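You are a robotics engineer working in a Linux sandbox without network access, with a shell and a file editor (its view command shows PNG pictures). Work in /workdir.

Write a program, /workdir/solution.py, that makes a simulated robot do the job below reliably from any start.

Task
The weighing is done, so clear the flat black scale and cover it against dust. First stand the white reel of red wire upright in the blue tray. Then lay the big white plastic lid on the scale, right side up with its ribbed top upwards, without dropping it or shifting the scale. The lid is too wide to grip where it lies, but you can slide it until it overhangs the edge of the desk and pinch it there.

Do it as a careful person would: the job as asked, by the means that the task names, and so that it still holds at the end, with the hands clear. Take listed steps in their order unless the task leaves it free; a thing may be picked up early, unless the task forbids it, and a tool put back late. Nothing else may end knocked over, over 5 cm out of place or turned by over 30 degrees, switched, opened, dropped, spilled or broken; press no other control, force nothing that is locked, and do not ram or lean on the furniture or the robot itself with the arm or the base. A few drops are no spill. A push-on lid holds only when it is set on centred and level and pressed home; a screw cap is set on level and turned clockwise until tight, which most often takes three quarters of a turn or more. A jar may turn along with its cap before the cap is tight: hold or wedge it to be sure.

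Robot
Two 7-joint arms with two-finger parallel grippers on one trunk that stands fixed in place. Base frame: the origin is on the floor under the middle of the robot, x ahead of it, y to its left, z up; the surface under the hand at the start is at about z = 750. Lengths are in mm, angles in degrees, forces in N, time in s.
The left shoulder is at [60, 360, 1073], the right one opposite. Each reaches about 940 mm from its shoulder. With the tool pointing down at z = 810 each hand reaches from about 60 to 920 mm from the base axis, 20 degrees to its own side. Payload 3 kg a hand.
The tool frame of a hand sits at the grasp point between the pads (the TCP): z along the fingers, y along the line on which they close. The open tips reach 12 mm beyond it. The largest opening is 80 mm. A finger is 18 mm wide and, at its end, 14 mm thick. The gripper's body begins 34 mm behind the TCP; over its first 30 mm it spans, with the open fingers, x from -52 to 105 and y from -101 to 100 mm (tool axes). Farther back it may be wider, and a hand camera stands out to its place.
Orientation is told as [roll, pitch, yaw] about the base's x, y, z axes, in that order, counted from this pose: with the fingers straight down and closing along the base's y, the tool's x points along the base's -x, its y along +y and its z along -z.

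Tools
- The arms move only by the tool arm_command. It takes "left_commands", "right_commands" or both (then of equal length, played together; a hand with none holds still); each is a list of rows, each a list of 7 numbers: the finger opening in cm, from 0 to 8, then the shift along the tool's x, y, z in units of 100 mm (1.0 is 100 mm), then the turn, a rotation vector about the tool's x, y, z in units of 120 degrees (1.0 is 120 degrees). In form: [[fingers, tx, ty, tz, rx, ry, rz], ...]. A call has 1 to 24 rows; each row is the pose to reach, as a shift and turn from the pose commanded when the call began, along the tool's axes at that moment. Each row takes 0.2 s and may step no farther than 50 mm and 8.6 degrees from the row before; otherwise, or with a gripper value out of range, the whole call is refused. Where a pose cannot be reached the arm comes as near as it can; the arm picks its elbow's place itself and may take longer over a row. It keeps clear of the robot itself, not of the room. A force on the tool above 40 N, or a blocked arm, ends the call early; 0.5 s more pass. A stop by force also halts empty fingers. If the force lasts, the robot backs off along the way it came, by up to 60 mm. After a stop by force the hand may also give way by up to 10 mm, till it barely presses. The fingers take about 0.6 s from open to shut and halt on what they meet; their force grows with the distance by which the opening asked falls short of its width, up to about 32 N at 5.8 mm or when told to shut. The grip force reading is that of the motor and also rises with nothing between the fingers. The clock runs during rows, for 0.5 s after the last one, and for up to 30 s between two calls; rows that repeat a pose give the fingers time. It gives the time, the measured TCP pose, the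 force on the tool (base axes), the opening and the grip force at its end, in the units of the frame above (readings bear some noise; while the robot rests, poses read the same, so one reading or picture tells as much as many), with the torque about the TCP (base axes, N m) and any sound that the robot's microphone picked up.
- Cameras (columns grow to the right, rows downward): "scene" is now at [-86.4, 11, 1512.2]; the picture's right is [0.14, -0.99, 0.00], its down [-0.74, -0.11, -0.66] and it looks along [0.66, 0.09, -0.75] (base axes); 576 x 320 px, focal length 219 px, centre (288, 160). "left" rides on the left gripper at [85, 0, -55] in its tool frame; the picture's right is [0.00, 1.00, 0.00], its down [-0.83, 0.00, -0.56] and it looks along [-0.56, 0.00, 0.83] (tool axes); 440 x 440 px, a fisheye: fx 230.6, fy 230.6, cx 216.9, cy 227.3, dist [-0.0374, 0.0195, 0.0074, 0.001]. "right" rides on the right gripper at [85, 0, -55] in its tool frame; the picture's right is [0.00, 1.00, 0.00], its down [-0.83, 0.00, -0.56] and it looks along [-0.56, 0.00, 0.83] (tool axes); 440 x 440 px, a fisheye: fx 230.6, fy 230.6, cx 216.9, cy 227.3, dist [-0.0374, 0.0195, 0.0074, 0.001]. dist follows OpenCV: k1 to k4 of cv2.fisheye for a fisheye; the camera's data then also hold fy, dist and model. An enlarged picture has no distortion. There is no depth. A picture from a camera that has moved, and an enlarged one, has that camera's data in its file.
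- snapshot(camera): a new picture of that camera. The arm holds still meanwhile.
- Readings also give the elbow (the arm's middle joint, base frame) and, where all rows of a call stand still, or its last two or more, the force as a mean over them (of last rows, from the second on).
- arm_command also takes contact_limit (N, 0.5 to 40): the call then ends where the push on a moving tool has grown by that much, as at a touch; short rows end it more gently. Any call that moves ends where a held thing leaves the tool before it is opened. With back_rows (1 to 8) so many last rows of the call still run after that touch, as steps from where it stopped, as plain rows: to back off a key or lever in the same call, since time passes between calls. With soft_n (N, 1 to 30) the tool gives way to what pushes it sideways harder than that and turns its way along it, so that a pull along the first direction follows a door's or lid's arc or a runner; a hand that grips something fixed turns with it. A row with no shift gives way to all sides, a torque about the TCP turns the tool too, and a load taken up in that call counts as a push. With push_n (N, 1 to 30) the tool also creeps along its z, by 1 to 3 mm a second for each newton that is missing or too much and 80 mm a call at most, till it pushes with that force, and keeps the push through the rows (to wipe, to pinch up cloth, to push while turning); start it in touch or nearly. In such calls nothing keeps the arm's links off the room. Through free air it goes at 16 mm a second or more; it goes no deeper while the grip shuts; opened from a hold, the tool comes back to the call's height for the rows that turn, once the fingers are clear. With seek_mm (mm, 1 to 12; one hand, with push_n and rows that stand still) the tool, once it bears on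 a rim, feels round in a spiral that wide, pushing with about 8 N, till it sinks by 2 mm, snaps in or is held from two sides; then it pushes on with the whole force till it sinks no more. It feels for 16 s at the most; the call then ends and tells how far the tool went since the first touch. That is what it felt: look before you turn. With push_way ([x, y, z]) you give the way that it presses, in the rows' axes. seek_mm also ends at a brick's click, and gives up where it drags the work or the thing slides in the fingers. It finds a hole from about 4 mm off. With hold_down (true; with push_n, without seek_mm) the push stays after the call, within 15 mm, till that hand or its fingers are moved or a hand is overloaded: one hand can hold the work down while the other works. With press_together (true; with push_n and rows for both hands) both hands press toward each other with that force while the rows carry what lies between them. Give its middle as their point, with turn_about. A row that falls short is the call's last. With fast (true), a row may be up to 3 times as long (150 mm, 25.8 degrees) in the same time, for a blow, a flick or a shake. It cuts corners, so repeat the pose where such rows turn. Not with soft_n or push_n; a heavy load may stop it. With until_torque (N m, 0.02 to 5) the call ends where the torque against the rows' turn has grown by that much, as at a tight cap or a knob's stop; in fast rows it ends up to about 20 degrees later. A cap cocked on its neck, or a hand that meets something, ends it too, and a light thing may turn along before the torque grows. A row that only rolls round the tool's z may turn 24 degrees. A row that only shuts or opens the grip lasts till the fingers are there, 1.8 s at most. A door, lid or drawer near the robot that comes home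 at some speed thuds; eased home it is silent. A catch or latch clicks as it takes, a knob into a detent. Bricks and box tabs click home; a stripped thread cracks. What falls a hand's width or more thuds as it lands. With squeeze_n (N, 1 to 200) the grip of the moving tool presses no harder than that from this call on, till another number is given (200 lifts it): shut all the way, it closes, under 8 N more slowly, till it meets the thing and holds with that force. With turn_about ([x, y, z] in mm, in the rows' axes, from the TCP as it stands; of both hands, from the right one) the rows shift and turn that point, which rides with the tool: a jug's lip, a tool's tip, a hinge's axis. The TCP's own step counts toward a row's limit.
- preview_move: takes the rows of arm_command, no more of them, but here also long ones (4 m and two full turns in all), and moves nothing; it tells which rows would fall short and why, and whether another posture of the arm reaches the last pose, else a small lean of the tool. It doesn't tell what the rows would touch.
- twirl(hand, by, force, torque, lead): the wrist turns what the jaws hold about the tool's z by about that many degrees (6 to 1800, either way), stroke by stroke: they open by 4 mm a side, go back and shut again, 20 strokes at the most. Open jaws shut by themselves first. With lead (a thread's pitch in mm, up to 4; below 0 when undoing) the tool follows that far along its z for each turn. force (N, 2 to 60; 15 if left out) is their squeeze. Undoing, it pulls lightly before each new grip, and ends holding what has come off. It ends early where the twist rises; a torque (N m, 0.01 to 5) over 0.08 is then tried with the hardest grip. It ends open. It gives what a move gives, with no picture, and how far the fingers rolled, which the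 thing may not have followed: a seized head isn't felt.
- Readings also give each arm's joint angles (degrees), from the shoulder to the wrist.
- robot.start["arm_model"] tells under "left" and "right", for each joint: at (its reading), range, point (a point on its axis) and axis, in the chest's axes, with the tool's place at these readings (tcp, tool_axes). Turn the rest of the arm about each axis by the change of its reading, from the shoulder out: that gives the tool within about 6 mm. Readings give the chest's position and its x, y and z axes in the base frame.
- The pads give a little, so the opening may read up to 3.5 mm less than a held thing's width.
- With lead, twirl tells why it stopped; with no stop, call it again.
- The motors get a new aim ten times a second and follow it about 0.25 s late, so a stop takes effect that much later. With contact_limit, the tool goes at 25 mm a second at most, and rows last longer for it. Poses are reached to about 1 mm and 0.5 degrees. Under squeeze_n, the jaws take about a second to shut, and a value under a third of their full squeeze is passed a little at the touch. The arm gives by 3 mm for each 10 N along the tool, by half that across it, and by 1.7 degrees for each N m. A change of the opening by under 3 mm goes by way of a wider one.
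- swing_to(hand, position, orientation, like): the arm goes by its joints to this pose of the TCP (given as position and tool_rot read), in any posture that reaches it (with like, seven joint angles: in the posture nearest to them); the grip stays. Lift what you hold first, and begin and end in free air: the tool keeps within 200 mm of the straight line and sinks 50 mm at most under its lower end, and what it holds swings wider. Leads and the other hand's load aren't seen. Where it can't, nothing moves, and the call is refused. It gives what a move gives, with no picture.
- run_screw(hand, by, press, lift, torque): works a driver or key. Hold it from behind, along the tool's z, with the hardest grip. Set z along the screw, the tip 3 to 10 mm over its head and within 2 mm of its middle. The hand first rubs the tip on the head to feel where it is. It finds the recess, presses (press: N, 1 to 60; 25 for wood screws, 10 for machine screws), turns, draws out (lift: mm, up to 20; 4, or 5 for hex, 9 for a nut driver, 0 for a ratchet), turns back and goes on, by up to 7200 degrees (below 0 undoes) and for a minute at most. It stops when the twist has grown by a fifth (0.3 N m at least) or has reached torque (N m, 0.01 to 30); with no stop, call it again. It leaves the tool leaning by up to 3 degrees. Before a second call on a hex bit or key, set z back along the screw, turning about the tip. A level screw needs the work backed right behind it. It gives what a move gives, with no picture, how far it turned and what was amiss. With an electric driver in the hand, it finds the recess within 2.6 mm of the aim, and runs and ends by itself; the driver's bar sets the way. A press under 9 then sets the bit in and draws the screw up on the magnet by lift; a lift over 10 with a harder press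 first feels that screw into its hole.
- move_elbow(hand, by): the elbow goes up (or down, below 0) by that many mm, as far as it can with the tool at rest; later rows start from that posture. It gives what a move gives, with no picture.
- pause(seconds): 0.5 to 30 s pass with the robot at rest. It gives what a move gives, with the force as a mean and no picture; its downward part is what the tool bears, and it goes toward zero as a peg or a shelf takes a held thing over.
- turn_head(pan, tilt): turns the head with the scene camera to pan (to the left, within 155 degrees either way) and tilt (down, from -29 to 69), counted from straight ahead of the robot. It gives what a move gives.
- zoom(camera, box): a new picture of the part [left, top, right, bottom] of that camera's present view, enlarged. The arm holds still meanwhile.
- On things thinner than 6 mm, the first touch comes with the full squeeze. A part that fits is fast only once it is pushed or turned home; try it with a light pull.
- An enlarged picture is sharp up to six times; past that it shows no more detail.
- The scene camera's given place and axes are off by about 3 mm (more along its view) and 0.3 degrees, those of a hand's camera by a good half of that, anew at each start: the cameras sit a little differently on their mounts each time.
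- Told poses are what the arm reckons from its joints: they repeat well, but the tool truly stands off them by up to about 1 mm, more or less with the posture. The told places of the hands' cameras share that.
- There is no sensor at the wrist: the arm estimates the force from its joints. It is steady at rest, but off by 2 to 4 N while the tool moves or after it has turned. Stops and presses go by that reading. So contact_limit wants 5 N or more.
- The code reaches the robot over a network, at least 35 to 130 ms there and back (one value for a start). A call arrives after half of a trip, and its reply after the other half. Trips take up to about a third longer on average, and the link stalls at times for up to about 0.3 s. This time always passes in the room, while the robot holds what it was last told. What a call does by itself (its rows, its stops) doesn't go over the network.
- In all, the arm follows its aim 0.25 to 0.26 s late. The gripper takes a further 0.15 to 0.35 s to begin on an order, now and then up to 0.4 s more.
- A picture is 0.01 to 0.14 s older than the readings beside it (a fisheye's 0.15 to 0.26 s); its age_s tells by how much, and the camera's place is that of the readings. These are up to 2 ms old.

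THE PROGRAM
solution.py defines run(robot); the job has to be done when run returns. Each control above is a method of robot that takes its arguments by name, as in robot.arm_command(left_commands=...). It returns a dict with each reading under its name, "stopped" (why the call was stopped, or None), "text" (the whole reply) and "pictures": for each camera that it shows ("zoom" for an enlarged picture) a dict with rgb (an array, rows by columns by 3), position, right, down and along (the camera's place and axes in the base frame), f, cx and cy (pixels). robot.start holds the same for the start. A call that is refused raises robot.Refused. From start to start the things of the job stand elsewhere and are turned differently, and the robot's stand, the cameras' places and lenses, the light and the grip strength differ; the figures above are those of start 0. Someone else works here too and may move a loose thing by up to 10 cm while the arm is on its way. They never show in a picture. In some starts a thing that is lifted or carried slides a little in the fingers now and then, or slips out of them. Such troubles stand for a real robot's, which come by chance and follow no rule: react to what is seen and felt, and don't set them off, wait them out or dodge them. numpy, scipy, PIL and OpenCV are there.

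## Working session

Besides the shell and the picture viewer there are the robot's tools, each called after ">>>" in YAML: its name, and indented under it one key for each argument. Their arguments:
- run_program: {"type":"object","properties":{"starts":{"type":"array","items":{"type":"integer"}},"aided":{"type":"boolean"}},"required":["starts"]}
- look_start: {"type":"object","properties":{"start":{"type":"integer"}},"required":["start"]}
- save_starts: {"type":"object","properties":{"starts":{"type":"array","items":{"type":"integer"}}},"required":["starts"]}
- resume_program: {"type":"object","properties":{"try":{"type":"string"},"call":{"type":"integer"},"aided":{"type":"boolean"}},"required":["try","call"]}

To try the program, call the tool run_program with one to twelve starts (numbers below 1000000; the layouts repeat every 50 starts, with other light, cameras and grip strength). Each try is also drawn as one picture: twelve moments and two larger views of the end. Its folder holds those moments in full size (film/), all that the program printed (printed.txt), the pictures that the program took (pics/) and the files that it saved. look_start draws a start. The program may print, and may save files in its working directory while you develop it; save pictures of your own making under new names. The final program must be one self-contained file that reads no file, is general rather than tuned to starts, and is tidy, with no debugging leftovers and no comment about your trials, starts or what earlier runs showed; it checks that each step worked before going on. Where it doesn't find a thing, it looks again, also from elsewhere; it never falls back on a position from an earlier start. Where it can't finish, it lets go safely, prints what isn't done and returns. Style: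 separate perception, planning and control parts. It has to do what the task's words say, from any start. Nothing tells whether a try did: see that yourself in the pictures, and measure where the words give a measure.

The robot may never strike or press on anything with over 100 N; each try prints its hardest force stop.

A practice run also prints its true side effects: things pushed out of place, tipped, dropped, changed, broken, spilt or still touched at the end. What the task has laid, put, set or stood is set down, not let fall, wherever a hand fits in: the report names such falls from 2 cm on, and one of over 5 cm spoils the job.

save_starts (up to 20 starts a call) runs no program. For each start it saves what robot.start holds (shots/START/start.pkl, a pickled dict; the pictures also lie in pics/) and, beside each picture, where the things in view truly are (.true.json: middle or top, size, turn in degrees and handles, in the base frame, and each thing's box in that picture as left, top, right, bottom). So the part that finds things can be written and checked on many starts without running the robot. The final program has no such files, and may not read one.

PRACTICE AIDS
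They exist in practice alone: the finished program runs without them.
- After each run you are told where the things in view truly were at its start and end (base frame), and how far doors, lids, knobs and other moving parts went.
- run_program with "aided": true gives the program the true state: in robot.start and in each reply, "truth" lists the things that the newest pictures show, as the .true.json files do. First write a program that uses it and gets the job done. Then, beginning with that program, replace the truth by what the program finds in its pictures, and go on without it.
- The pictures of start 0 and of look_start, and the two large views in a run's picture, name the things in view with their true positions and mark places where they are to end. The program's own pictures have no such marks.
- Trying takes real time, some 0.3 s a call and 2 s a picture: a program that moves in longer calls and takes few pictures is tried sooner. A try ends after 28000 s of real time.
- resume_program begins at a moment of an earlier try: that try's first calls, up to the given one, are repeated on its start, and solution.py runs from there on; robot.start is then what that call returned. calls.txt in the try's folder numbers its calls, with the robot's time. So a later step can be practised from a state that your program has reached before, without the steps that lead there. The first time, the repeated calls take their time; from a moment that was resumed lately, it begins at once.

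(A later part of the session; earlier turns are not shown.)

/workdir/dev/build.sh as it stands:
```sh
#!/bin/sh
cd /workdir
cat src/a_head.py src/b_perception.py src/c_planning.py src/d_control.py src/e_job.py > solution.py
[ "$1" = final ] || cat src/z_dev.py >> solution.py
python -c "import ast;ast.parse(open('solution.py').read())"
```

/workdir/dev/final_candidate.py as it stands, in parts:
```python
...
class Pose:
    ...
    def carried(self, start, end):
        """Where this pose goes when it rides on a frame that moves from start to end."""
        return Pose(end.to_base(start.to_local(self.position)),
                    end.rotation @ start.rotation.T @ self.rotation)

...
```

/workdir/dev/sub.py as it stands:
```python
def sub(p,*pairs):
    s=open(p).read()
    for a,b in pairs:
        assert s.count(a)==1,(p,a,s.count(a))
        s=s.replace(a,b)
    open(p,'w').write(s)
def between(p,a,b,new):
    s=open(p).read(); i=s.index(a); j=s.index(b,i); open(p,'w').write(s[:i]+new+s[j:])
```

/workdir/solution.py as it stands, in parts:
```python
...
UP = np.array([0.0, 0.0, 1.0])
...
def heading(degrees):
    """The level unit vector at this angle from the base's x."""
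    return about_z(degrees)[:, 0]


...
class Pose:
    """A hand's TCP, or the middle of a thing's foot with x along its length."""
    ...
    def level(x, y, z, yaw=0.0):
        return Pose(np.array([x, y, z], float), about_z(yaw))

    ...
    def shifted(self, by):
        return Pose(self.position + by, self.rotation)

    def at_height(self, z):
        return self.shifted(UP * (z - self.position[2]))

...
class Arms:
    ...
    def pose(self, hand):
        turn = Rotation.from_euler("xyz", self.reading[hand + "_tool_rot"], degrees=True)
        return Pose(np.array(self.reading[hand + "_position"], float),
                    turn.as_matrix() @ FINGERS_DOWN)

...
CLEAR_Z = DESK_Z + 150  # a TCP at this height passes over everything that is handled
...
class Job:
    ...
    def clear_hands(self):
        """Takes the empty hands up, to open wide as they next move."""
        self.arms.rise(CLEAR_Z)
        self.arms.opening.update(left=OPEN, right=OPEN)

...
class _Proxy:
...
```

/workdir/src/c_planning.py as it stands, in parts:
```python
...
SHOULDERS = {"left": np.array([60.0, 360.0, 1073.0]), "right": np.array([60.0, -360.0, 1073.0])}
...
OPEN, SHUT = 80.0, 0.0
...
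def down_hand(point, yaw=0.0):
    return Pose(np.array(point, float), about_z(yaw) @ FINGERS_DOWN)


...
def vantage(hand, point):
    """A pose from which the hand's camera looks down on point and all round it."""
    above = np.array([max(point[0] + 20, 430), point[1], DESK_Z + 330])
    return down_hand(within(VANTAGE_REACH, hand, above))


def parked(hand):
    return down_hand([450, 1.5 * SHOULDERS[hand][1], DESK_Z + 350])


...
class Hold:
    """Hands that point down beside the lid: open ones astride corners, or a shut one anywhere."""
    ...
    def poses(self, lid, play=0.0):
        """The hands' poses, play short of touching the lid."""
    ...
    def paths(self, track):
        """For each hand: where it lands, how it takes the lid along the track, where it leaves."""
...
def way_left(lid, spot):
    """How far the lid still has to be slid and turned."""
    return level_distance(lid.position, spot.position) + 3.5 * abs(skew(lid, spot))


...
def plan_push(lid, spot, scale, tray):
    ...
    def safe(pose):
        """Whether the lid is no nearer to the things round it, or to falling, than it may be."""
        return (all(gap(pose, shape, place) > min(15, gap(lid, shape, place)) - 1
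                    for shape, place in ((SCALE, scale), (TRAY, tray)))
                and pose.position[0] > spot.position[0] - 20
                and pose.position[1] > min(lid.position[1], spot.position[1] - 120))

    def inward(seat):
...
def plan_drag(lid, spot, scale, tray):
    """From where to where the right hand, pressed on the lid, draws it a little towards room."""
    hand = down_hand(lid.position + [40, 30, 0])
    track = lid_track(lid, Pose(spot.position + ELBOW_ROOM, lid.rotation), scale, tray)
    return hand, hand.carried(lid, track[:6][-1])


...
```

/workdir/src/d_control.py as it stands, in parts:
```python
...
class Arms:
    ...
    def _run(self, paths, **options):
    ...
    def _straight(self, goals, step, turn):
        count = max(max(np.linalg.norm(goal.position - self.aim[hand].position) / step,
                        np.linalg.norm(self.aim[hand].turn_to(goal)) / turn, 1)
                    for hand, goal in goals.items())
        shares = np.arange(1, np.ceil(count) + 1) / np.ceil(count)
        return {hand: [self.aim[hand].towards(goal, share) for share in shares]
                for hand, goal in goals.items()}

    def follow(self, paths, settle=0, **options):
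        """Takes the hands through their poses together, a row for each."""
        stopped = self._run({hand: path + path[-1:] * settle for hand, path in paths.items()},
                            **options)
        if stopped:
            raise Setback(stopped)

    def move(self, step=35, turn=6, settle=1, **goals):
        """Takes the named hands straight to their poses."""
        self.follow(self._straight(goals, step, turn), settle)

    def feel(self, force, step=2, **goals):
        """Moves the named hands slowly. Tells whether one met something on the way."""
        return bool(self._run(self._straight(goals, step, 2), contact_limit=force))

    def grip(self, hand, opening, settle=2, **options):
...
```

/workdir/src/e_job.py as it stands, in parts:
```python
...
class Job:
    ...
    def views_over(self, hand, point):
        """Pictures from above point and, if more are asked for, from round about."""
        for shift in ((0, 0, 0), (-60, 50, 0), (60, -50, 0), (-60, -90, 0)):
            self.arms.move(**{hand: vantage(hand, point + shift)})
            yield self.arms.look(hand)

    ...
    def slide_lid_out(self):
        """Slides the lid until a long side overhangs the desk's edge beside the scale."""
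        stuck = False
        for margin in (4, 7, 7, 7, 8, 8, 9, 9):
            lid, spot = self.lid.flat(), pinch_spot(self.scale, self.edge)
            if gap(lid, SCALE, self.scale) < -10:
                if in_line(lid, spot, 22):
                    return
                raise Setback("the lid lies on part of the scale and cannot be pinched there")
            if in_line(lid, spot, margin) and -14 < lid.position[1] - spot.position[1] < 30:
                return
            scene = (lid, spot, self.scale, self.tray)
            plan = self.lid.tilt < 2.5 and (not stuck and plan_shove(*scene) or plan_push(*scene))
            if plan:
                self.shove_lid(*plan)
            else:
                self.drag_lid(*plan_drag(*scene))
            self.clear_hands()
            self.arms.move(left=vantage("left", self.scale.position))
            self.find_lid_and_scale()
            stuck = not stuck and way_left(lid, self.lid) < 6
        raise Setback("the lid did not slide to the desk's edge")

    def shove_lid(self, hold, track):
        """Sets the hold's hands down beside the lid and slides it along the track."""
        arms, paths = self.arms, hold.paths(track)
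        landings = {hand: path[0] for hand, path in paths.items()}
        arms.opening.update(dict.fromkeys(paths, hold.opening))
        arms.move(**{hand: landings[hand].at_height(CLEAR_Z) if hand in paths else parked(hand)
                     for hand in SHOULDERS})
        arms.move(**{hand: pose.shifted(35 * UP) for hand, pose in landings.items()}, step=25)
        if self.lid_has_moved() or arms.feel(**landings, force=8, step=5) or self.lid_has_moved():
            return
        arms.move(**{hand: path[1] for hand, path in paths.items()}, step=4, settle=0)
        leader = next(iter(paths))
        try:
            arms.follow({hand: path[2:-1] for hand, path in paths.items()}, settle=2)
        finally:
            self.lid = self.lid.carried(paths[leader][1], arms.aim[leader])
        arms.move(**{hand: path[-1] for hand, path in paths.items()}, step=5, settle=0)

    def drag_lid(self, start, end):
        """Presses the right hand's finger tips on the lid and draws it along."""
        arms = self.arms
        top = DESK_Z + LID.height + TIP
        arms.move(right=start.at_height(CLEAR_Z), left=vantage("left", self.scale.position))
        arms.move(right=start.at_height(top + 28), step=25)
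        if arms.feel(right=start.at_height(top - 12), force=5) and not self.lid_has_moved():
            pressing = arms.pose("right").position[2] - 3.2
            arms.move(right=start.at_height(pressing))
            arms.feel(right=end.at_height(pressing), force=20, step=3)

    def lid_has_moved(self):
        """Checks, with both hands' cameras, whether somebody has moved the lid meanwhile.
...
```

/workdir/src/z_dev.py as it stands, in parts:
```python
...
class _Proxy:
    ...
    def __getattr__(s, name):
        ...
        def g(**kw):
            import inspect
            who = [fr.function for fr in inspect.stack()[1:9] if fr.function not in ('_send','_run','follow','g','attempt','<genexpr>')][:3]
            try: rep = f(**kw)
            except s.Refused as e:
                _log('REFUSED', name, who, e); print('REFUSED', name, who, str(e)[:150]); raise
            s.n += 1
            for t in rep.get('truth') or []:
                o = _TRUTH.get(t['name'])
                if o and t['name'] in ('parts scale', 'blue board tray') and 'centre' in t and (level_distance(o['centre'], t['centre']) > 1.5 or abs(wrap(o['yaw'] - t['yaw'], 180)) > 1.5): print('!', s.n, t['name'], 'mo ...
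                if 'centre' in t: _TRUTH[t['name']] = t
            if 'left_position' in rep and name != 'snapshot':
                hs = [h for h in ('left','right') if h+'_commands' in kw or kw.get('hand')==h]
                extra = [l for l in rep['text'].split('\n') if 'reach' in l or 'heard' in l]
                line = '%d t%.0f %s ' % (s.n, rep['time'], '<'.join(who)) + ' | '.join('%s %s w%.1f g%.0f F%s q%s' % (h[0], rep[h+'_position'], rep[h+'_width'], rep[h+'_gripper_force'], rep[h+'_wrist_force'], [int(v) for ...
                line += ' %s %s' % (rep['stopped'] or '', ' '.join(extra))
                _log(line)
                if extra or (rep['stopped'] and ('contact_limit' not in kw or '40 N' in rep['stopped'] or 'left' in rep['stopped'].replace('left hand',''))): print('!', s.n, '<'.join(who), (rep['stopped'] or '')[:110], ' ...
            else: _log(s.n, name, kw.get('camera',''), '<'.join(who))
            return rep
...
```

```bash
cd /workdir; cp -r src dev/src_run046; python - <<'E'
exec(open('dev/sub.py').read())
sub('src/d_control.py',
('''    def feel(self, force, step=2, **goals):
        """Moves the named hands slowly. Tells whether one met something on the way."""
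        return bool(self._run(self._straight(goals, step, 2), contact_limit=force))
''','''    def trace(self, paths, force):
        """Takes the hands slowly through their poses. Tells whether one met that much force."""
        return bool(self._run(paths, contact_limit=force))

    def feel(self, force, step=2, **goals):
        """Moves the named hands slowly. Tells whether one met something on the way."""
        return self.trace(self._straight(goals, step, 2), force)
'''))
sub('src/e_job.py',
('''        """Slides the lid until a long side overhangs the desk's edge beside the scale."""
''','''        """Slides the lid until a long side overhangs the desk's edge beside the scale.

        Two hands shove it. Where it has tipped over the desk's corner, it is first pressed level;
        where its skirt may catch on an edge, one hand pushes it over that, free to turn.
        """
'''),
('''            if plan:
                self.shove_lid(*plan)
            else:
                self.drag_lid(*plan_drag(*scene))
''','''            if plan:
                may_catch = self.shove_lid(*plan)
            else:
                self.drag_lid(*plan_drag(*scene))
                may_catch = True
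'''),
('''            stuck = not stuck and way_left(lid, self.lid) < 6
''','''            stuck = not stuck and (may_catch or way_left(lid, self.lid) < 6)
'''),
('''        """Sets the hold's hands down beside the lid and slides it along the track."""
''','''        """Sets the hold's hands down and slides the lid along the track. Tells if it caught."""
'''),
('''or self.lid_has_moved():
            return
        arms.move(**{hand: path[1] for hand, path in paths.items()}, step=4, settle=0)
        leader = next(iter(paths))
        try:
            arms.follow({hand: path[2:-1] for hand, path in paths.items()}, settle=2)
        finally:
            self.lid = self.lid.carried(paths[leader][1], arms.aim[leader])
        arms.move(**{hand: path[-1] for hand, path in paths.items()}, step=5, settle=0)
''','''or self.lid_has_moved():
            return False
        arms.move(**{hand: path[1] for hand, path in paths.items()}, step=4, settle=0)
        leader = next(iter(paths))
        try:
            caught = arms.trace({hand: path[2:-1] + 2 * path[-2:-1]
                                 for hand, path in paths.items()}, force=22)
        finally:
            self.lid = self.lid.carried(paths[leader][1], arms.aim[leader])
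        arms.move(**{hand: path[-1].carried(path[-2], arms.aim[hand])
                     for hand, path in paths.items()}, step=5, settle=0)
        return caught
'''))
sub('src/z_dev.py',
("""('contact_limit' not in kw or '40 N'""","""('contact_limit' not in kw or kw['contact_limit'] == 22 or '40 N'"""))
E
dev/build.sh; awk 'length>100{print FILENAME": "FNR}' src/[a-e]*.py
```

```text
(no output)
```

>>> run_program:
  starts: [84,222,206,219,223,213]
  aided: true

```text
start 84: the program ran to its end; ended at 250 s after 147 calls; force stops 0; side effects: none; picture: runs/052_start84/film.png
truly, at the start (base frame, mm): red wire reel middle [610.0, 252.0, 791.0], turned -90.0 degrees; blue board tray top [890.0, 0.0, 752.0], turned -90.0 degrees; box lid middle [561.0, -196.0, 760.0], turned 91.0 degrees; parts scale middle [610.0, 270.0, 759.0], turned 180.0 degrees; parts scale tare button middle [555.0, 356.0, 769.0], slid to -0.0 (shut 0.0, open 2.0); blue board tray middle [890.0, 0.0, 761.0], turned -90.0 degrees; pliers middle [743.0, 518.0, 758.0], turned -84.0 degrees; bench supply voltage knob middle [946.0, 296.0, 812.0], turned to 0.0 degrees (shut 0.0, open 270.0); bench supply current limit knob middle [946.0, 345.0, 812.0], turned to 135.0 degrees (shut 0.0, open 270.0)
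truly, at the end (base frame, mm): red wire reel middle [880.0, -2.0, 775.0], turned -121.0 degrees; blue board tray top [890.0, 0.0, 752.0], turned -90.0 degrees; box lid middle [607.0, 242.0, 764.0], turned 90.0 degrees; blue board tray middle [890.0, 0.0, 761.0], turned -90.0 degrees; supply lead plug middle [820.0, 165.0, 753.0], turned -90.0 degrees; driver power lead middle [1021.0, -8.0, 752.0]; number 4 gate lead middle [1023.0, -10.0, 752.0]; number 2 gate lead middle [1033.0, -9.0, 753.0]; number 3 gate lead middle [1038.0, -4.0, 753.0]; number 1 gate lead middle [1042.0, 0.0, 752.0]; 4A gate lead plug middle [1047.0, -103.0, 753.0], turned -110.0 degrees; green plug middle [991.0, -210.0, 753.0], turned -53.0 degrees; driver board middle [1040.0, -155.0, 760.0], turned 91.0 degrees; 2A gate lead plug middle [1063.0, -78.0, 753.0], turned 52.0 degrees; 3A gate lead plug middle [1060.0, -97.0, 753.0], turned -133.0 degrees; red plug middle [1056.0, 37.0, 753.0], turned 122.0 degrees
truly, parts that move: parts scale tare button slides from 0 (shut) to 2 (open) mm: -0 at the start, -0 to 0.1 on the way, 0.1 at the end; bench supply voltage knob turns from 0 (shut) to 270 (open) degrees: 0 at the start, 0 to 0 on the way, 0 at the end; bench supply current limit knob turns from 0 (shut) to 270 (open) degrees: 135 at the start, 135 to 135 on the way, 135 at the end; kit tester function knob turns from 0 (shut) to 270 (open) degrees: 0 at the start, 0 to 0 on the way, 0 at the end; bench supply power button slides from 0 (shut) to 2 (open) mm: -0 at the start, -0 to -0 on the way, -0 at the end
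Done: the reel stands in the tray and the lid covers the scale.

start 222: the program ran to its end; ended at 255 s after 140 calls; force stops 1, the hardest at 40 N; side effects: none; picture: runs/052_start222/film.png
truly, at the start (base frame, mm): red wire reel middle [560.0, 152.0, 791.0], turned -90.0 degrees; blue board tray top [840.0, -100.0, 752.0], turned -90.0 degrees; box lid middle [508.0, -289.0, 761.0], turned 89.0 degrees; parts scale middle [560.0, 170.0, 759.0], turned 180.0 degrees; parts scale tare button middle [505.0, 256.0, 769.0], slid to -0.0 (shut 0.0, open 2.0); pliers middle [693.0, 418.0, 758.0], turned -84.0 degrees; bench supply voltage knob middle [896.0, 196.0, 812.0], turned to 0.0 degrees (shut 0.0, open 270.0); bench supply current limit knob middle [896.0, 245.0, 812.0], turned to 135.0 degrees (shut 0.0, open 270.0); cross screwdriver middle [845.0, 380.0, 765.0], turned -86.0 degrees; kit tester function knob middle [921.0, 329.0, 808.0], turned to 0.0 degrees (shut 0.0, open 270.0); black supply lead middle [887.0, 122.0, 752.0]; blue board tray middle [840.0, -100.0, 761.0], turned -90.0 degrees; red supply lead middle [894.0, 116.0, 752.0]; bench supply middle [973.0, 220.0, 815.0], turned -90.0 degrees
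truly, at the end (base frame, mm): red wire reel middle [841.0, -99.0, 775.0], turned -117.0 degrees; blue board tray top [840.0, -100.0, 752.0], turned -90.0 degrees; box lid middle [559.0, 144.0, 764.0], turned 90.0 degrees; blue board tray middle [840.0, -100.0, 761.0], turned -90.0 degrees; supply lead plug middle [770.0, 65.0, 753.0], turned -90.0 degrees; driver power lead middle [971.0, -108.0, 752.0]; number 4 gate lead middle [973.0, -110.0, 752.0]; number 2 gate lead middle [983.0, -109.0, 753.0]; number 3 gate lead middle [988.0, -104.0, 753.0]; number 1 gate lead middle [992.0, -100.0, 752.0]; 4A gate lead plug middle [997.0, -202.0, 753.0], turned -110.0 degrees; red plug middle [1006.0, -63.0, 753.0], turned 122.0 degrees; green plug middle [941.0, -310.0, 753.0], turned -53.0 degrees; 2A gate lead plug middle [1013.0, -178.0, 753.0], turned 52.0 degrees; 3A gate lead plug middle [1010.0, -197.0, 753.0], turned -133.0 degrees; driver board middle [990.0, -255.0, 760.0], turned 91.0 degrees
truly, parts that move: parts scale tare button slides from 0 (shut) to 2 (open) mm: -0 at the start, -0 to 0.1 on the way, 0.1 at the end; bench supply voltage knob turns from 0 (shut) to 270 (open) degrees: 0 at the start, 0 to 0 on the way, 0 at the end; bench supply current limit knob turns from 0 (shut) to 270 (open) degrees: 135 at the start, 135 to 135 on the way, 135 at the end; kit tester function knob turns from 0 (shut) to 270 (open) degrees: 0 at the start, 0 to 0 on the way, 0 at the end; bench supply power button slides from 0 (shut) to 2 (open) mm: -0 at the start, -0 to -0 on the way, -0 at the end
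! 51 trace<feel<drag_lid stopped in row 5 (right hand): the force on the tool passed its limit at 40 N (the readings are from after the 
Done: the reel stands in the tray and the lid covers the scale.

start 206: the program ran to its end; ended at 217 s after 116 calls; force stops 0; side effects: none; picture: runs/052_start206/film.png
truly, at the start (base frame, mm): red wire reel middle [510.0, 202.0, 791.0], turned -90.0 degrees; blue board tray top [790.0, -50.0, 752.0], turned -90.0 degrees; box lid middle [501.0, -249.0, 762.0], turned -102.0 degrees; parts scale middle [510.0, 220.0, 759.0], turned 180.0 degrees; parts scale tare button middle [455.0, 306.0, 769.0], slid to -0.0 (shut 0.0, open 2.0); blue board tray middle [790.0, -50.0, 761.0], turned -90.0 degrees; pliers middle [643.0, 468.0, 758.0], turned -84.0 degrees; bench supply voltage knob middle [846.0, 246.0, 812.0], turned to 0.0 degrees (shut 0.0, open 270.0)
truly, at the end (base frame, mm): red wire reel middle [792.0, -52.0, 775.0], turned -119.0 degrees; blue board tray top [790.0, -50.0, 752.0], turned -90.0 degrees; box lid middle [508.0, 193.0, 764.0], turned -90.0 degrees; blue board tray middle [790.0, -50.0, 761.0], turned -90.0 degrees; supply lead plug middle [720.0, 115.0, 753.0], turned -90.0 degrees; driver power lead middle [921.0, -58.0, 752.0]; number 4 gate lead middle [923.0, -60.0, 752.0]; number 2 gate lead middle [933.0, -59.0, 753.0]; number 3 gate lead middle [938.0, -54.0, 753.0]; number 1 gate lead middle [942.0, -50.0, 752.0]; 4A gate lead plug middle [947.0, -152.0, 753.0], turned -110.0 degrees; green plug middle [891.0, -260.0, 753.0], turned -53.0 degrees; driver board middle [940.0, -205.0, 760.0], turned 91.0 degrees; red plug middle [956.0, -13.0, 753.0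], turned 122.0 degrees; 2A gate lead plug middle [963.0, -128.0, 753.0], turned 52.0 degrees; 3A gate lead plug middle [960.0, -147.0, 753.0], turned -133.0 degrees
truly, parts that move: parts scale tare button slides from 0 (shut) to 2 (open) mm: -0 at the start, -0 to 0.2 on the way, 0.2 at the end; bench supply voltage knob turns from 0 (shut) to 270 (open) degrees: 0 at the start, 0 to 0 on the way, 0 at the end; bench supply current limit knob turns from 0 (shut) to 270 (open) degrees: 135 at the start, 135 to 135 on the way, 135 at the end; bench supply power button slides from 0 (shut) to 2 (open) mm: -0 at the start, -0 to -0 on the way, -0 at the end; kit tester function knob turns from 0 (shut) to 270 (open) degrees: 0 at the start, 0 to 0 on the way, 0 at the end; pulse rate knob turns from 0 (shut) to 270 (open) degrees: 0 at the start, 0 to 0 on the way, 0 at the end; pulse width knob turns from 0 (shut) to 270 (open) degrees: 0 at the start, 0 to 0 on the way, 0 at the end
Done: the reel stands in the tray and the lid covers the scale.

start 219: the program ran to its end; ended at 214 s after 116 calls; force stops 0; side effects: none; picture: runs/052_start219/film.png
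truly, at the start (base frame, mm): red wire reel middle [510.0, 252.0, 791.0], turned -90.0 degrees; blue board tray top [790.0, 0.0, 752.0], turned -90.0 degrees; box lid middle [552.0, -202.0, 762.0], turned -91.0 degrees; parts scale middle [510.0, 270.0, 759.0], turned 180.0 degrees; parts scale tare button middle [455.0, 356.0, 769.0], slid to -0.0 (shut 0.0, open 2.0); pliers middle [643.0, 518.0, 758.0], turned -84.0 degrees; blue board tray middle [790.0, 0.0, 761.0], turned -90.0 degrees; bench supply voltage knob middle [846.0, 296.0, 812.0], turned to 0.0 degrees (shut 0.0, open 270.0); bench supply current limit knob middle [846.0, 345.0, 812.0], turned to 135.0 degrees (shut 0.0, open 270.0)
truly, at the end (base frame, mm): red wire reel middle [794.0, -1.0, 775.0], turned -118.0 degrees; blue board tray top [790.0, 0.0, 752.0], turned -90.0 degrees; box lid middle [511.0, 241.0, 764.0], turned -90.0 degrees; blue board tray middle [790.0, 0.0, 761.0], turned -90.0 degrees; supply lead plug middle [720.0, 165.0, 753.0], turned -90.0 degrees; driver power lead middle [921.0, -8.0, 752.0]; number 4 gate lead middle [923.0, -10.0, 752.0]; number 2 gate lead middle [933.0, -9.0, 753.0]; number 3 gate lead middle [938.0, -4.0, 753.0]; number 1 gate lead middle [942.0, 0.0, 752.0]; 4A gate lead plug middle [947.0, -102.0, 753.0], turned -110.0 degrees; green plug middle [891.0, -210.0, 753.0], turned -53.0 degrees; driver board middle [940.0, -155.0, 760.0], turned 91.0 degrees; 2A gate lead plug middle [963.0, -78.0, 753.0], turned 52.0 degrees; 3A gate lead plug middle [960.0, -97.0, 753.0], turned -133.0 degrees; red plug middle [956.0, 37.0, 753.0], turned 122.0 degrees
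truly, parts that move: parts scale tare button slides from 0 (shut) to 2 (open) mm: -0 at the start, -0 to 0.1 on the way, 0.1 at the end; bench supply voltage knob turns from 0 (shut) to 270 (open) degrees: 0 at the start, 0 to 0 on the way, 0 at the end; bench supply current limit knob turns from 0 (shut) to 270 (open) degrees: 135 at the start, 135 to 135 on the way, 135 at the end; bench supply power button slides from 0 (shut) to 2 (open) mm: -0 at the start, -0 to -0 on the way, -0 at the end; kit tester function knob turns from 0 (shut) to 270 (open) degrees: 0 at the start, 0 to 0 on the way, 0 at the end; pulse rate knob turns from 0 (shut) to 270 (open) degrees: 0 at the start, 0 to 0 on the way, 0 at the end; pulse width knob turns from 0 (shut) to 270 (open) degrees: 0 at the start, 0 to 0 on the way, 0 at the end
Done: the reel stands in the tray and the lid covers the scale.

start 223: the program ran to its end; ended at 213 s after 114 calls; force stops 0; side effects: none; picture: runs/052_start223/film.png
truly, at the start (base frame, mm): red wire reel middle [510.0, 202.0, 791.0], turned -90.0 degrees; blue board tray top [790.0, -50.0, 752.0], turned -90.0 degrees; box lid middle [478.0, -247.0, 762.0], turned -83.0 degrees; parts scale middle [510.0, 220.0, 759.0], turned 180.0 degrees; parts scale tare button middle [455.0, 306.0, 769.0], slid to -0.0 (shut 0.0, open 2.0); pliers middle [643.0, 468.0, 758.0], turned -84.0 degrees; blue board tray middle [790.0, -50.0, 761.0], turned -90.0 degrees; driver board middle [940.0, -205.0, 760.0], turned 91.0 degrees; gate transformer board middle [957.0, -321.0, 764.0], turned 85.0 degrees
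truly, at the end (base frame, mm): red wire reel middle [793.0, -51.0, 775.0], turned -118.0 degrees; blue board tray top [790.0, -50.0, 752.0], turned -90.0 degrees; box lid middle [509.0, 193.0, 764.0], turned -90.0 degrees; blue board tray middle [790.0, -50.0, 761.0], turned -90.0 degrees; supply lead plug middle [720.0, 115.0, 753.0], turned -90.0 degrees; driver power lead middle [921.0, -58.0, 752.0]; number 4 gate lead middle [923.0, -60.0, 752.0]; number 2 gate lead middle [933.0, -59.0, 753.0]; number 3 gate lead middle [938.0, -54.0, 753.0]; number 1 gate lead middle [942.0, -50.0, 752.0]; 4A gate lead plug middle [947.0, -152.0, 753.0], turned -110.0 degrees; green plug middle [891.0, -260.0, 753.0], turned -53.0 degrees; red plug middle [956.0, -13.0, 753.0], turned 122.0 degrees; driver board middle [940.0, -205.0, 760.0], turned 91.0 degrees; 2A gate lead plug middle [963.0, -128.0, 753.0], turned 52.0 degrees; 3A gate lead plug middle [960.0, -147.0, 753.0], turned -133.0 degrees
truly, parts that move: parts scale tare button slides from 0 (shut) to 2 (open) mm: -0 at the start, -0 to 0.1 on the way, 0.1 at the end; bench supply voltage knob turns from 0 (shut) to 270 (open) degrees: 0 at the start, 0 to 0 on the way, 0 at the end; bench supply current limit knob turns from 0 (shut) to 270 (open) degrees: 135 at the start, 135 to 135 on the way, 135 at the end; bench supply power button slides from 0 (shut) to 2 (open) mm: -0 at the start, -0 to -0 on the way, -0 at the end; kit tester function knob turns from 0 (shut) to 270 (open) degrees: 0 at the start, 0 to 0 on the way, 0 at the end
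Done: the reel stands in the tray and the lid covers the scale.

start 213: the program ran to its end; ended at 253 s after 132 calls; force stops 0; side effects: none; picture: runs/052_start213/film.png
truly, at the start (base frame, mm): red wire reel middle [610.0, 202.0, 791.0], turned -90.0 degrees; blue board tray top [890.0, -50.0, 752.0], turned -90.0 degrees; box lid middle [615.0, -122.0, 762.0], turned -171.0 degrees; parts scale middle [610.0, 220.0, 759.0], turned -180.0 degrees; parts scale tare button middle [555.0, 306.0, 769.0], slid to -0.0 (shut 0.0, open 2.0); pliers middle [743.0, 468.0, 758.0], turned -84.0 degrees
truly, at the end (base frame, mm): red wire reel middle [893.0, -51.0, 775.0], turned -115.0 degrees; blue board tray top [890.0, -50.0, 752.0], turned -90.0 degrees; box lid middle [604.0, 191.0, 764.0], turned 90.0 degrees; blue board tray middle [890.0, -50.0, 761.0], turned -90.0 degrees; supply lead plug middle [820.0, 115.0, 753.0], turned -90.0 degrees; driver power lead middle [1021.0, -58.0, 752.0]; number 4 gate lead middle [1023.0, -60.0, 752.0]; number 2 gate lead middle [1033.0, -59.0, 753.0]; number 3 gate lead middle [1038.0, -54.0, 753.0]; number 1 gate lead middle [1042.0, -50.0, 752.0]; 4A gate lead plug middle [1047.0, -152.0, 753.0], turned -110.0 degrees; red plug middle [1056.0, -13.0, 753.0], turned 122.0 degrees; green plug middle [991.0, -260.0, 753.0], turned -53.0 degrees; 2A gate lead plug middle [1063.0, -127.0, 753.0], turned 52.0 degrees; driver board middle [1040.0, -205.0, 760.0], turned 92.0 degrees; 3A gate lead plug middle [1060.0, -147.0, 753.0], turned -133.0 degrees
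truly, parts that move: parts scale tare button slides from 0 (shut) to 2 (open) mm: -0 at the start, -0 to 0.2 on the way, 0.2 at the end; bench supply voltage knob turns from 0 (shut) to 270 (open) degrees: 0 at the start, 0 to 0 on the way, 0 at the end; bench supply current limit knob turns from 0 (shut) to 270 (open) degrees: 135 at the start, 135 to 135 on the way, 135 at the end; bench supply power button slides from 0 (shut) to 2 (open) mm: -0 at the start, -0 to -0 on the way, -0 at the end; kit tester function knob turns from 0 (shut) to 270 (open) degrees: 0 at the start, 0 to 0 on the way, 0 at the end
Done: the reel stands in the tray and the lid covers the scale.
```

```bash
cd /workdir; for s in 222 84; do echo == $s; awk '/find_lid/{p=1} /pinch_lid/{p=0} p' runs/052_start$s/log.txt | grep -v "snapshot\|touchfit\|measure_scale\|  scale\|  edge\|clear_hands\|views_over" | sed 's/ q\[[^]]*\]//g; s/ g0//g; s/the force on the tool//; s/; the commanded.*//' | cut -c1-220 | head -32; done
```

```text
== 222
     lid ([508.8, -287.1, 747.7], 88.7, 'tilt 4.9 seen 1.00 sup 1.00 spr 0.37') ('TRUE', [508.0, -289.0, 761.0], 89.0, 5, [730.0, 791.0])
32 t53 move<drag_lid<slide_lid_out l [580.0, 170.7, 1080.2] w79.9 F[0.1, -0.6, 0.2] | r [549.2, -257.1, 899.8] w79.9 F[-2.7, -4.6, 1.9]  
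33 t54 move<drag_lid<slide_lid_out r [548.4, -257.6, 811.8] w79.9 F[-4.7, -5.3, 1.4]  
34 t58 trace<feel<drag_lid r [548.5, -257.3, 781.9] w79.9 F[0.7, 0.6, 1.2] stopped in row 17 (right hand):  changed by as much as was asked
37 t60 move<drag_lid<slide_lid_out r [548.6, -257.2, 781.8] w79.9 F[-0.4, 0.1, 8.6]  
38 t62 trace<feel<drag_lid r [552.0, -246.9, 782.0] w79.9 F[-1.7, -0.3, 0.5] stopped in row 6 (right hand):  changed by as much as was asked
40 t64 move<slide_lid_out<cover_scale l [579.7, 170.7, 1080.2] w79.9 F[1.1, -2.3, -0.2]  
     lid ([512.3, -281.8, 746.9], 88.8, 'tilt 4.8 seen 1.00 sup 1.00 spr 0.37') ('TRUE', [511.0, -284.0, 761.0], 89.0, 5, [730.0, 792.0])
45 t70 move<drag_lid<slide_lid_out l [579.7, 170.8, 1080.2] w79.9 F[0.0, -1.2, -0.2] | r [552.0, -251.9, 899.8] w79.9 F[-1.1, 0.3, -0.5]  
46 t72 move<drag_lid<slide_lid_out r [552.0, -251.7, 811.5] w79.9 F[-0.7, 0.1, -0.3]  
47 t76 trace<feel<drag_lid r [552.8, -251.7, 782.0] w79.9 F[-0.2, 0.6, -0.1] stopped in row 18 (right hand):  changed by as much as was asked
50 t77 move<drag_lid<slide_lid_out r [552.8, -251.6, 781.8] w79.9 F[0.9, 1.7, 4.8]  
51 t79 trace<feel<drag_lid r [555.2, -241.3, 781.8] w79.9 F[-0.9, 0.5, 2.0] stopped in row 5 (right hand):  passed its limit at 40 N (the readings are from after the stop)
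53 t81 move<slide_lid_out<cover_scale l [579.7, 170.7, 1080.2] w79.9 F[2.7, -3.6, 1.4]  
     lid ([514.5, -276.8, 748.1], 88.8, 'tilt 0.2 seen 1.00 sup 1.00 spr 0.37') ('TRUE', [514.0, -278.0, 762.0], 89.0, 0, [750.0, 773.0])
58 t88 move<shove_lid<slide_lid_out l [379.3, -104.9, 899.1] w79.9 F[2.4, -2.5, 0.1] | r [649.9, -449.3, 900.1] w79.9 F[-0.9, -2.1, 0.0]  
59 t90 move<shove_lid<slide_lid_out l [379.0, -105.3, 805.0] w79.9 F[0.6, -1.8, 0.9] | r [650.1, -449.3, 805.1] w79.9 F[-0.6, -1.4, 1.8]  
62 t92 trace<feel<shove_lid l [379.1, -104.7, 769.3] w79.9 F[0.6, 0.4, -0.9] | r [649.7, -449.0, 770.1] w79.9 F[-1.1, -0.9, -0.4]  
65 t94 move<shove_lid<slide_lid_out l [390.3, -116.0, 769.3] w79.9 F[-0.2, 2.6, 1.9] | r [638.9, -438.4, 770.5] w79.9 F[1.3, -2.7, -1.9]  
66 t100 trace<shove_lid<slide_lid_out l [379.2, 12.2, 769.7] w79.9 F[-3.7, 0.8, -0.1] | r [637.1, -302.0, 770.4] w79.9 F[0.1, -1.3, 1.6]  
67 t102 move<shove_lid<slide_lid_out l [368.8, 23.3, 769.8] w79.9 F[0.0, -0.5, -1.8] | r [648.3, -312.8, 769.5] w79.9 F[-0.7, 0.7, 0.7]  
69 t106 move<slide_lid_out<cover_scale l [580.2, 171.6, 1079.3] w79.9 F[-1.0, -0.5, -1.6]  
     lid ([507.9, -143.8, 748.1], 90.6, 'tilt 0.3 seen 1.00 sup 1.00 spr 0.37') ('TRUE', [508.0, -145.0, 762.0], 91.0, 0, [750.0, 773.0])
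     lid ([509.9, -144.7, 748.4], 90.9, 'tilt 0.7 seen 1.00 sup 1.00 spr 0.37') ('TRUE', [508.0, -145.0, 762.0], 91.0, 0, [750.0, 773.0])
     lid ([509.9, -144.1, 747.5], 90.9, 'tilt 0.9 seen 1.00 sup 0.98 spr 0.37') ('TRUE', [508.0, -145.0, 762.0], 91.0, 0, [750.0, 773.0])
     lid ([510.0, -144.3, 796.3], 91.2, 'tilt 4.3 seen 1.00 sup 0.98 spr 0.36') ('TRUE', [508.0, -145.0, 810.0], 91.0, 4, [788.0, 832.0])
91 t150 move<move_lid<carry_lid r [385.7, 128.5, 826.0] w7.6 g24 F[-0.4, -1.2, -0.9]  
     lid ([514.4, 129.1, 796.5], 90.1, 'tilt 4.2 seen 1.00 sup 0.98 spr 0.35') ('TRUE', [513.0, 129.0, 810.0], 90.0, 4, [788.0, 832.0])
94 t154 move<move_lid<lay_lid_down r [395.9, 128.3, 815.0] w7.6 g25 F[0.3, -0.5, -1.1]  
95 t156 move<move_lid<lay_lid_down r [392.9, 128.4, 801.0] w7.7 g25 F[-0.2, -1.1, 3.0]  
96 t157 move<move_lid<lay_lid_down r [389.1, 128.2, 788.8] w8.7 g29 F[0.7, -0.2, 4.3]  
97 t159 move<move_lid<lay_lid_down r [385.9, 129.2, 781.3] w9.7 g32 F[1.0, -0.9, 4.4]  
== 84
     lid ([561.4, -195.8, 749.1], 91.4, 'tilt 4.5 seen 1.00 sup 1.00 spr 0.36') ('TRUE', [561.0, -196.0, 760.0], 91.0, 5, [730.0, 791.0])
39 t56 move<drag_lid<slide_lid_out l [627.3, 268.1, 1080.0] w80.2 F[0.6, -0.4, -1.1] | r [601.4, -165.4, 898.9] w79.8 F[0.6, -4.5, 4.3]  
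40 t58 move<drag_lid<slide_lid_out r [601.9, -165.1, 811.3] w79.8 F[2.1, -6.7, 4.6]  
41 t62 trace<feel<drag_lid r [601.9, -164.7, 782.4] w79.8 F[0.2, 1.6, 1.2] stopped in row 17 (right hand):  changed by as much as was asked
44 t63 move<drag_lid<slide_lid_out r [601.8, -165.7, 782.0] w79.8 F[-0.7, 0.4, 4.9]  
45 t66 trace<feel<drag_lid r [608.7, -133.5, 781.9] w79.8 F[0.6, -0.7, 8.0]  
47 t68 move<slide_lid_out<cover_scale l [627.3, 268.1, 1080.0] w80.2 F[0.5, -0.9, -0.4]  
     lid ([568.3, -177.7, 750.7], 91.9, 'tilt 0.2 seen 1.00 sup 1.00 spr 0.36') ('TRUE', [569.0, -178.0, 762.0], 92.0, 0, [750.0, 773.0])
52 t74 move<drag_lid<slide_lid_out l [627.7, 268.3, 1079.7] w80.2 F[-0.2, -1.3, -1.3] | r [608.1, -147.4, 899.6] w79.8 F[1.0, 2.4, 0.7]  
53 t75 move<drag_lid<slide_lid_out r [608.1, -147.6, 811.5] w79.8 F[-1.4, 0.8, -1.4]  
54 t79 trace<feel<drag_lid r [608.5, -148.0, 782.2] w79.8 F[2.1, 0.2, 0.6] stopped in row 17 (right hand):  changed by as much as was asked
57 t81 move<drag_lid<slide_lid_out r [608.1, -147.9, 782.0] w79.8 F[5.6, 1.3, 6.8]  
58 t83 trace<feel<drag_lid r [610.9, -132.8, 781.9] w79.8 F[-2.3, 1.9, 0.2] stopped in row 7 (right hand):  changed by as much as was asked
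60 t85 move<slide_lid_out<cover_scale l [627.6, 269.1, 1080.2] w80.2 F[1.3, -2.0, -0.5]  
     lid ([570.7, -171.7, 750.6], 92.0, 'tilt 0.2 seen 1.00 sup 1.00 spr 0.37') ('TRUE', [571.0, -172.0, 762.0], 92.0, 0, [750.0, 773.0])
65 t92 move<shove_lid<slide_lid_out l [424.6, -8.4, 899.9] w80.2 F[-1.0, -2.5, -1.3] | r [715.2, -335.7, 899.7] w79.8 F[-1.4, -1.8, 1.0]  
66 t93 move<shove_lid<slide_lid_out l [425.0, -8.0, 804.7] w80.2 F[-1.4, -2.9, 0.3] | r [715.4, -335.3, 804.7] w79.8 F[0.4, -0.4, 0.2]  
69 t95 trace<feel<shove_lid l [424.5, -7.8, 769.8] w80.2 F[-1.2, 1.0, -1.8] | r [715.4, -335.4, 769.4] w79.8 F[-0.2, -2.8, 1.9]  
72 t97 move<shove_lid<slide_lid_out l [436.6, -18.1, 770.0] w80.2 F[-0.9, 3.4, -1.2] | r [704.1, -324.8, 770.3] w79.8 F[1.5, -1.9, 0.0]  
73 t103 trace<shove_lid<slide_lid_out l [425.4, 111.8, 770.4] w80.2 F[-1.1, -0.5, 0.1] | r [682.4, -202.4, 769.9] w79.8 F[-0.9, -1.8, -0.4]  
74 t104 move<shove_lid<slide_lid_out l [414.5, 122.9, 770.6] w80.2 F[0.8, -1.3, -0.9] | r [693.9, -213.8, 770.3] w79.8 F[-0.3, -1.5, 0.1]  
76 t109 move<slide_lid_out<cover_scale l [626.9, 269.8, 1080.0] w80.2 F[3.0, -0.1, 0.3]  
     lid ([553.5, -45.0, 750.5], 90.3, 'tilt 0.4 seen 1.00 sup 1.00 spr 0.37') ('TRUE', [554.0, -46.0, 762.0], 90.0, 0, [750.0, 773.0])
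     lid ([555.0, -47.2, 750.0], 90.3, 'tilt 0.2 seen 1.00 sup 1.00 spr 0.37') ('TRUE', [554.0, -46.0, 762.0], 90.0, 0, [750.0, 773.0])
     lid ([554.9, -46.8, 749.4], 90.4, 'tilt 0.3 seen 1.00 sup 0.98 spr 0.37') ('TRUE', [554.0, -46.0, 762.0], 90.0, 0, [750.0, 773.0])
     lid ([552.2, -33.2, 797.7], 95.8, 'tilt 4.1 seen 1.00 sup 0.98 spr 0.35') ('TRUE', [552.0, -33.0, 810.0], 96.0, 4, [785.0, 835.0])
98 t150 move<move_lid<carry_lid r [434.1, 210.5, 825.9] w7.6 g39 F[0.5, 1.2, -4.1]  
     lid ([562.2, 228.2, 797.9], 90.1, 'tilt 3.8 seen 1.00 sup 0.98 spr 0.35') ('TRUE', [562.0, 229.0, 810.0], 90.0, 4, [785.0, 835.0])
101 t154 move<move_lid<lay_lid_down r [444.2, 210.7, 815.0] w7.6 g39 F[-0.6, 1.1, -2.4]  
102 t156 move<move_lid<lay_lid_down r [441.8, 210.3, 800.9] w7.6 g39 F[0.5, 1.0, 2.9]  
103 t157 move<move_lid<lay_lid_down r [437.6, 209.9, 789.1] w8.7 g42 F[1.9, 2.5, 2.7]  
104 t159 move<move_lid<lay_lid_down r [434.6, 211.0, 781.9] w9.5 g42 F[0.0, 2.4, 4.8]  
```

```bash
cd /workdir; python - <<'E'
exec(open('dev/sub.py').read())
sub('src/c_planning.py',
('''                and pose.position[0] > spot.position[0] - 20
                and pose.position[1] > min(lid.position[1], spot.position[1] - 120))
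''','''                and all(pose.position[:2] > np.minimum(lid.position[:2] - 1,
                                                       spot.position[:2] - (20, 120))))
'''))
E
cat > dev/e12.py <<'E'

# experiment, development only
def run(robot):
    job = Job(_Proxy(robot)); a = job.arms
    def truth():
        r = job.robot.snapshot(camera='left'); return [(t['centre'], t['yaw'], t['tilt'], t['foot_top_z']) for t in r['truth'] if t['name'] == 'box lid']
    def show(tag, s): print(tag, bool(s), a.reading['right_position'], a.reading['right_wrist_force'], truth())
    c, yaw, tilt, _ = truth()[0]
    a.move(left=vantage('left', [c[0], c[1] + 180]))
    lid = Pose.level(c[0], c[1], 750, yaw)
    hold = Hold({'right': (np.array([-180., @Y@, 0]), np.array([-1., 0, 0]))}, SHUT)
    p = hold.paths([lid.shifted(7 * k * heading(yaw)) for k in range(8)])['right']
    a.opening['right'] = SHUT
    p = [q.shifted(UP * dz) for q, dz in zip(p, @DZ@)]
    a.move(right=p[0].at_height(CLEAR_Z)); a.move(right=p[0].shifted(35 * UP), step=25); print(a.feel(right=p[0], force=8, step=5))
    a.move(right=p[1], step=4, settle=0)
    for q in p[2:-1]:
        s = a.feel(right=q, force=20, step=2)
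        show('', s)
        if s: break
    job.clear_hands(); print(truth())
E
dev/build.sh; sed 's/@Y@/-70/; s/@DZ@/[-5,-5,-4,-3,-2,-1,0,1,1,1]/' dev/e12.py >> solution.py
```

```text
(no output)
```

>>> resume_program:
  try: "047_start34"
  call: 33
  aided: true

```text
start 34: the program crashed; ended at 62 s after 2 calls; force stops 1, the hardest at 40 N; side effects: none; picture: runs/053_start34/film.png
truly, at the start (base frame, mm): red wire reel middle [610.0, 252.0, 791.0], turned -90.0 degrees; blue board tray top [890.0, 0.0, 752.0], turned -90.0 degrees; box lid middle [561.0, -196.0, 760.0], turned 91.0 degrees; parts scale middle [610.0, 270.0, 759.0], turned -180.0 degrees; parts scale tare button middle [555.0, 356.0, 769.0], slid to -0.0 (shut 0.0, open 2.0)
truly, at the end (base frame, mm): red wire reel middle [881.0, -5.0, 775.0], turned -115.0 degrees; blue board tray top [890.0, 0.0, 752.0], turned -90.0 degrees; box lid middle [561.0, -196.0, 760.0], turned 91.0 degrees; parts scale middle [610.0, 270.0, 759.0], turned -180.0 degrees; blue board tray middle [890.0, 0.0, 761.0], turned -90.0 degrees
truly, parts that move: parts scale tare button slides from 0 (shut) to 2 (open) mm: -0 at the start, -0 to -0 on the way, -0 at the end; bench supply voltage knob turns from 0 (shut) to 270 (open) degrees: 0 at the start, 0 to 0 on the way, 0 at the end; bench supply current limit knob turns from 0 (shut) to 270 (open) degrees: 135 at the start, 135 to 135 on the way, 135 at the end
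! 2 move<run<<module> stopped in row 10 (left hand): the force on the tool passed its limit at 40 N (the readings are from after the 
Traceback (most recent call last):
  File "solution.py", line 1390, in run
    a.move(left=vantage('left', [c[0], c[1] + 180]))
    ~~~~~~^^^^^^^^^^^^^^^^^^^^^^^^^^^^^^^^^^^^^^^^^^
  File "solution.py", line 843, in move
    self.follow(self._straight(goals, step, turn), settle)
    ~~~~~~~~~~~^^^^^^^^^^^^^^^^^^^^^^^^^^^^^^^^^^^^^^^^^^^
  File "solution.py", line 839, in follow
    raise Setback(stopped)
<run_path>.Setback: stopped in row 10 (left hand): the force on the tool passed its limit at 40 N (the readings are from after the stop) (hand on the other arm); the commanded pose is now the measured one
```

>>> resume_program:
  try: "052_start222"
  call: 30
  aided: true

```text
start 222: the program ran to its end; ended at 72 s after 18 calls; force stops 1, the hardest at 42 N; side effects: none; picture: runs/054_start222/film.png
truly, at the start (base frame, mm): red wire reel middle [560.0, 152.0, 791.0], turned -90.0 degrees; blue board tray top [840.0, -100.0, 752.0], turned -90.0 degrees; box lid middle [508.0, -289.0, 761.0], turned 89.0 degrees; parts scale middle [560.0, 170.0, 759.0], turned 180.0 degrees; parts scale tare button middle [505.0, 256.0, 769.0], slid to -0.0 (shut 0.0, open 2.0); pliers middle [693.0, 418.0, 758.0], turned -84.0 degrees; bench supply voltage knob middle [896.0, 196.0, 812.0], turned to 0.0 degrees (shut 0.0, open 270.0); bench supply current limit knob middle [896.0, 245.0, 812.0], turned to 135.0 degrees (shut 0.0, open 270.0); cross screwdriver middle [845.0, 380.0, 765.0], turned -86.0 degrees; kit tester function knob middle [921.0, 329.0, 808.0], turned to 0.0 degrees (shut 0.0,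 open 270.0); black supply lead middle [887.0, 122.0, 752.0]; blue board tray middle [840.0, -100.0, 761.0], turned -90.0 degrees; red supply lead middle [894.0, 116.0, 752.0]; bench supply middle [973.0, 220.0, 815.0], turned -90.0 degrees
truly, at the end (base frame, mm): red wire reel middle [841.0, -99.0, 775.0], turned -117.0 degrees; blue board tray top [840.0, -100.0, 752.0], turned -90.0 degrees; box lid middle [499.0, -273.0, 762.0], turned 91.0 degrees; parts scale middle [560.0, 170.0, 759.0], turned 180.0 degrees
truly, parts that move: parts scale tare button slides from 0 (shut) to 2 (open) mm: -0 at the start, -0 to -0 on the way, -0 at the end; bench supply voltage knob turns from 0 (shut) to 270 (open) degrees: 0 at the start, 0 to 0 on the way, 0 at the end; bench supply current limit knob turns from 0 (shut) to 270 (open) degrees: 135 at the start, 135 to 135 on the way, 135 at the end; kit tester function knob turns from 0 (shut) to 270 (open) degrees: 0 at the start, 0 to 0 on the way, 0 at the end
False
 False [574.1, -471.6, 765.9] [0.1, 0.6, 0.1] [([507.0, -281.0, 761.0], 89.0, 5, [730.0, 792.0])]
 False [574.5, -465.1, 767.1] [0.8, -1.3, 1.6] [([503.0, -276.0, 762.0], 91.0, 5, [730.0, 793.0])]
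 False [573.9, -463.9, 767.8] [-0.4, -14.5, -0.5] [([502.0, -275.0, 762.0], 91.0, 4, [733.0, 790.0])]
 False [573.8, -463.7, 768.0] [1.2, -26.7, -3.3] [([502.0, -275.0, 762.0], 91.0, 4, [734.0, 789.0])]
 True [574.4, -463.4, 768.8] [-0.3, -4.8, 1.5] [([502.0, -275.0, 762.0], 90.0, 3, [740.0, 783.0])]
[([499.0, -273.0, 762.0], 91.0, 0, [750.0, 774.0])]
```

```bash
cd /workdir; python - <<'E'
exec(open('dev/sub.py').read())
sub('src/c_planning.py',
('''    """From where to where the right hand, pressed on the lid, draws it a little towards room."""
    hand = down_hand(lid.position + [40, 30, 0])
''','''    """From where to where the right hand draws the lid a little towards room.

    It presses on the part that lies farthest from the desk's corner, which holds the lid level.
    """
    hand = down_hand(lid.position + [75, 70, 0])
'''))
sub('src/e_job.py',
('''        """Pictures from above point and, if more are asked for, from round about."""
        for shift in ((0, 0, 0), (-60, 50, 0), (60, -50, 0), (-60, -90, 0)):
            self.arms.move(**{hand: vantage(hand, point + shift)})
''','''        """Pictures from above point and, if more are asked for, from the hand's own side of it."""
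        side = np.sign(SHOULDERS[hand][1])
        for ahead, aside in ((0, 0), (-60, 40), (60, 10), (0, 90)):
            self.arms.move(**{hand: vantage(hand, point + [ahead, side * aside, 0])})
'''),
('''        arms.move(right=start.at_height(CLEAR_Z), left=vantage("left", self.scale.position))
        arms.move(right=start.at_height(top + 28), step=25)
''','''        arms.move(right=start.at_height(CLEAR_Z), left=parked("left"))
        arms.move(right=start.at_height(top + 35), step=25)
'''),
('''force=20, step=3)''','''force=20, step=1.5)'''))
E
dev/build.sh; awk 'length>100{print FILENAME": "FNR}' src/[a-e]*.py
```

```text
(no output)
```

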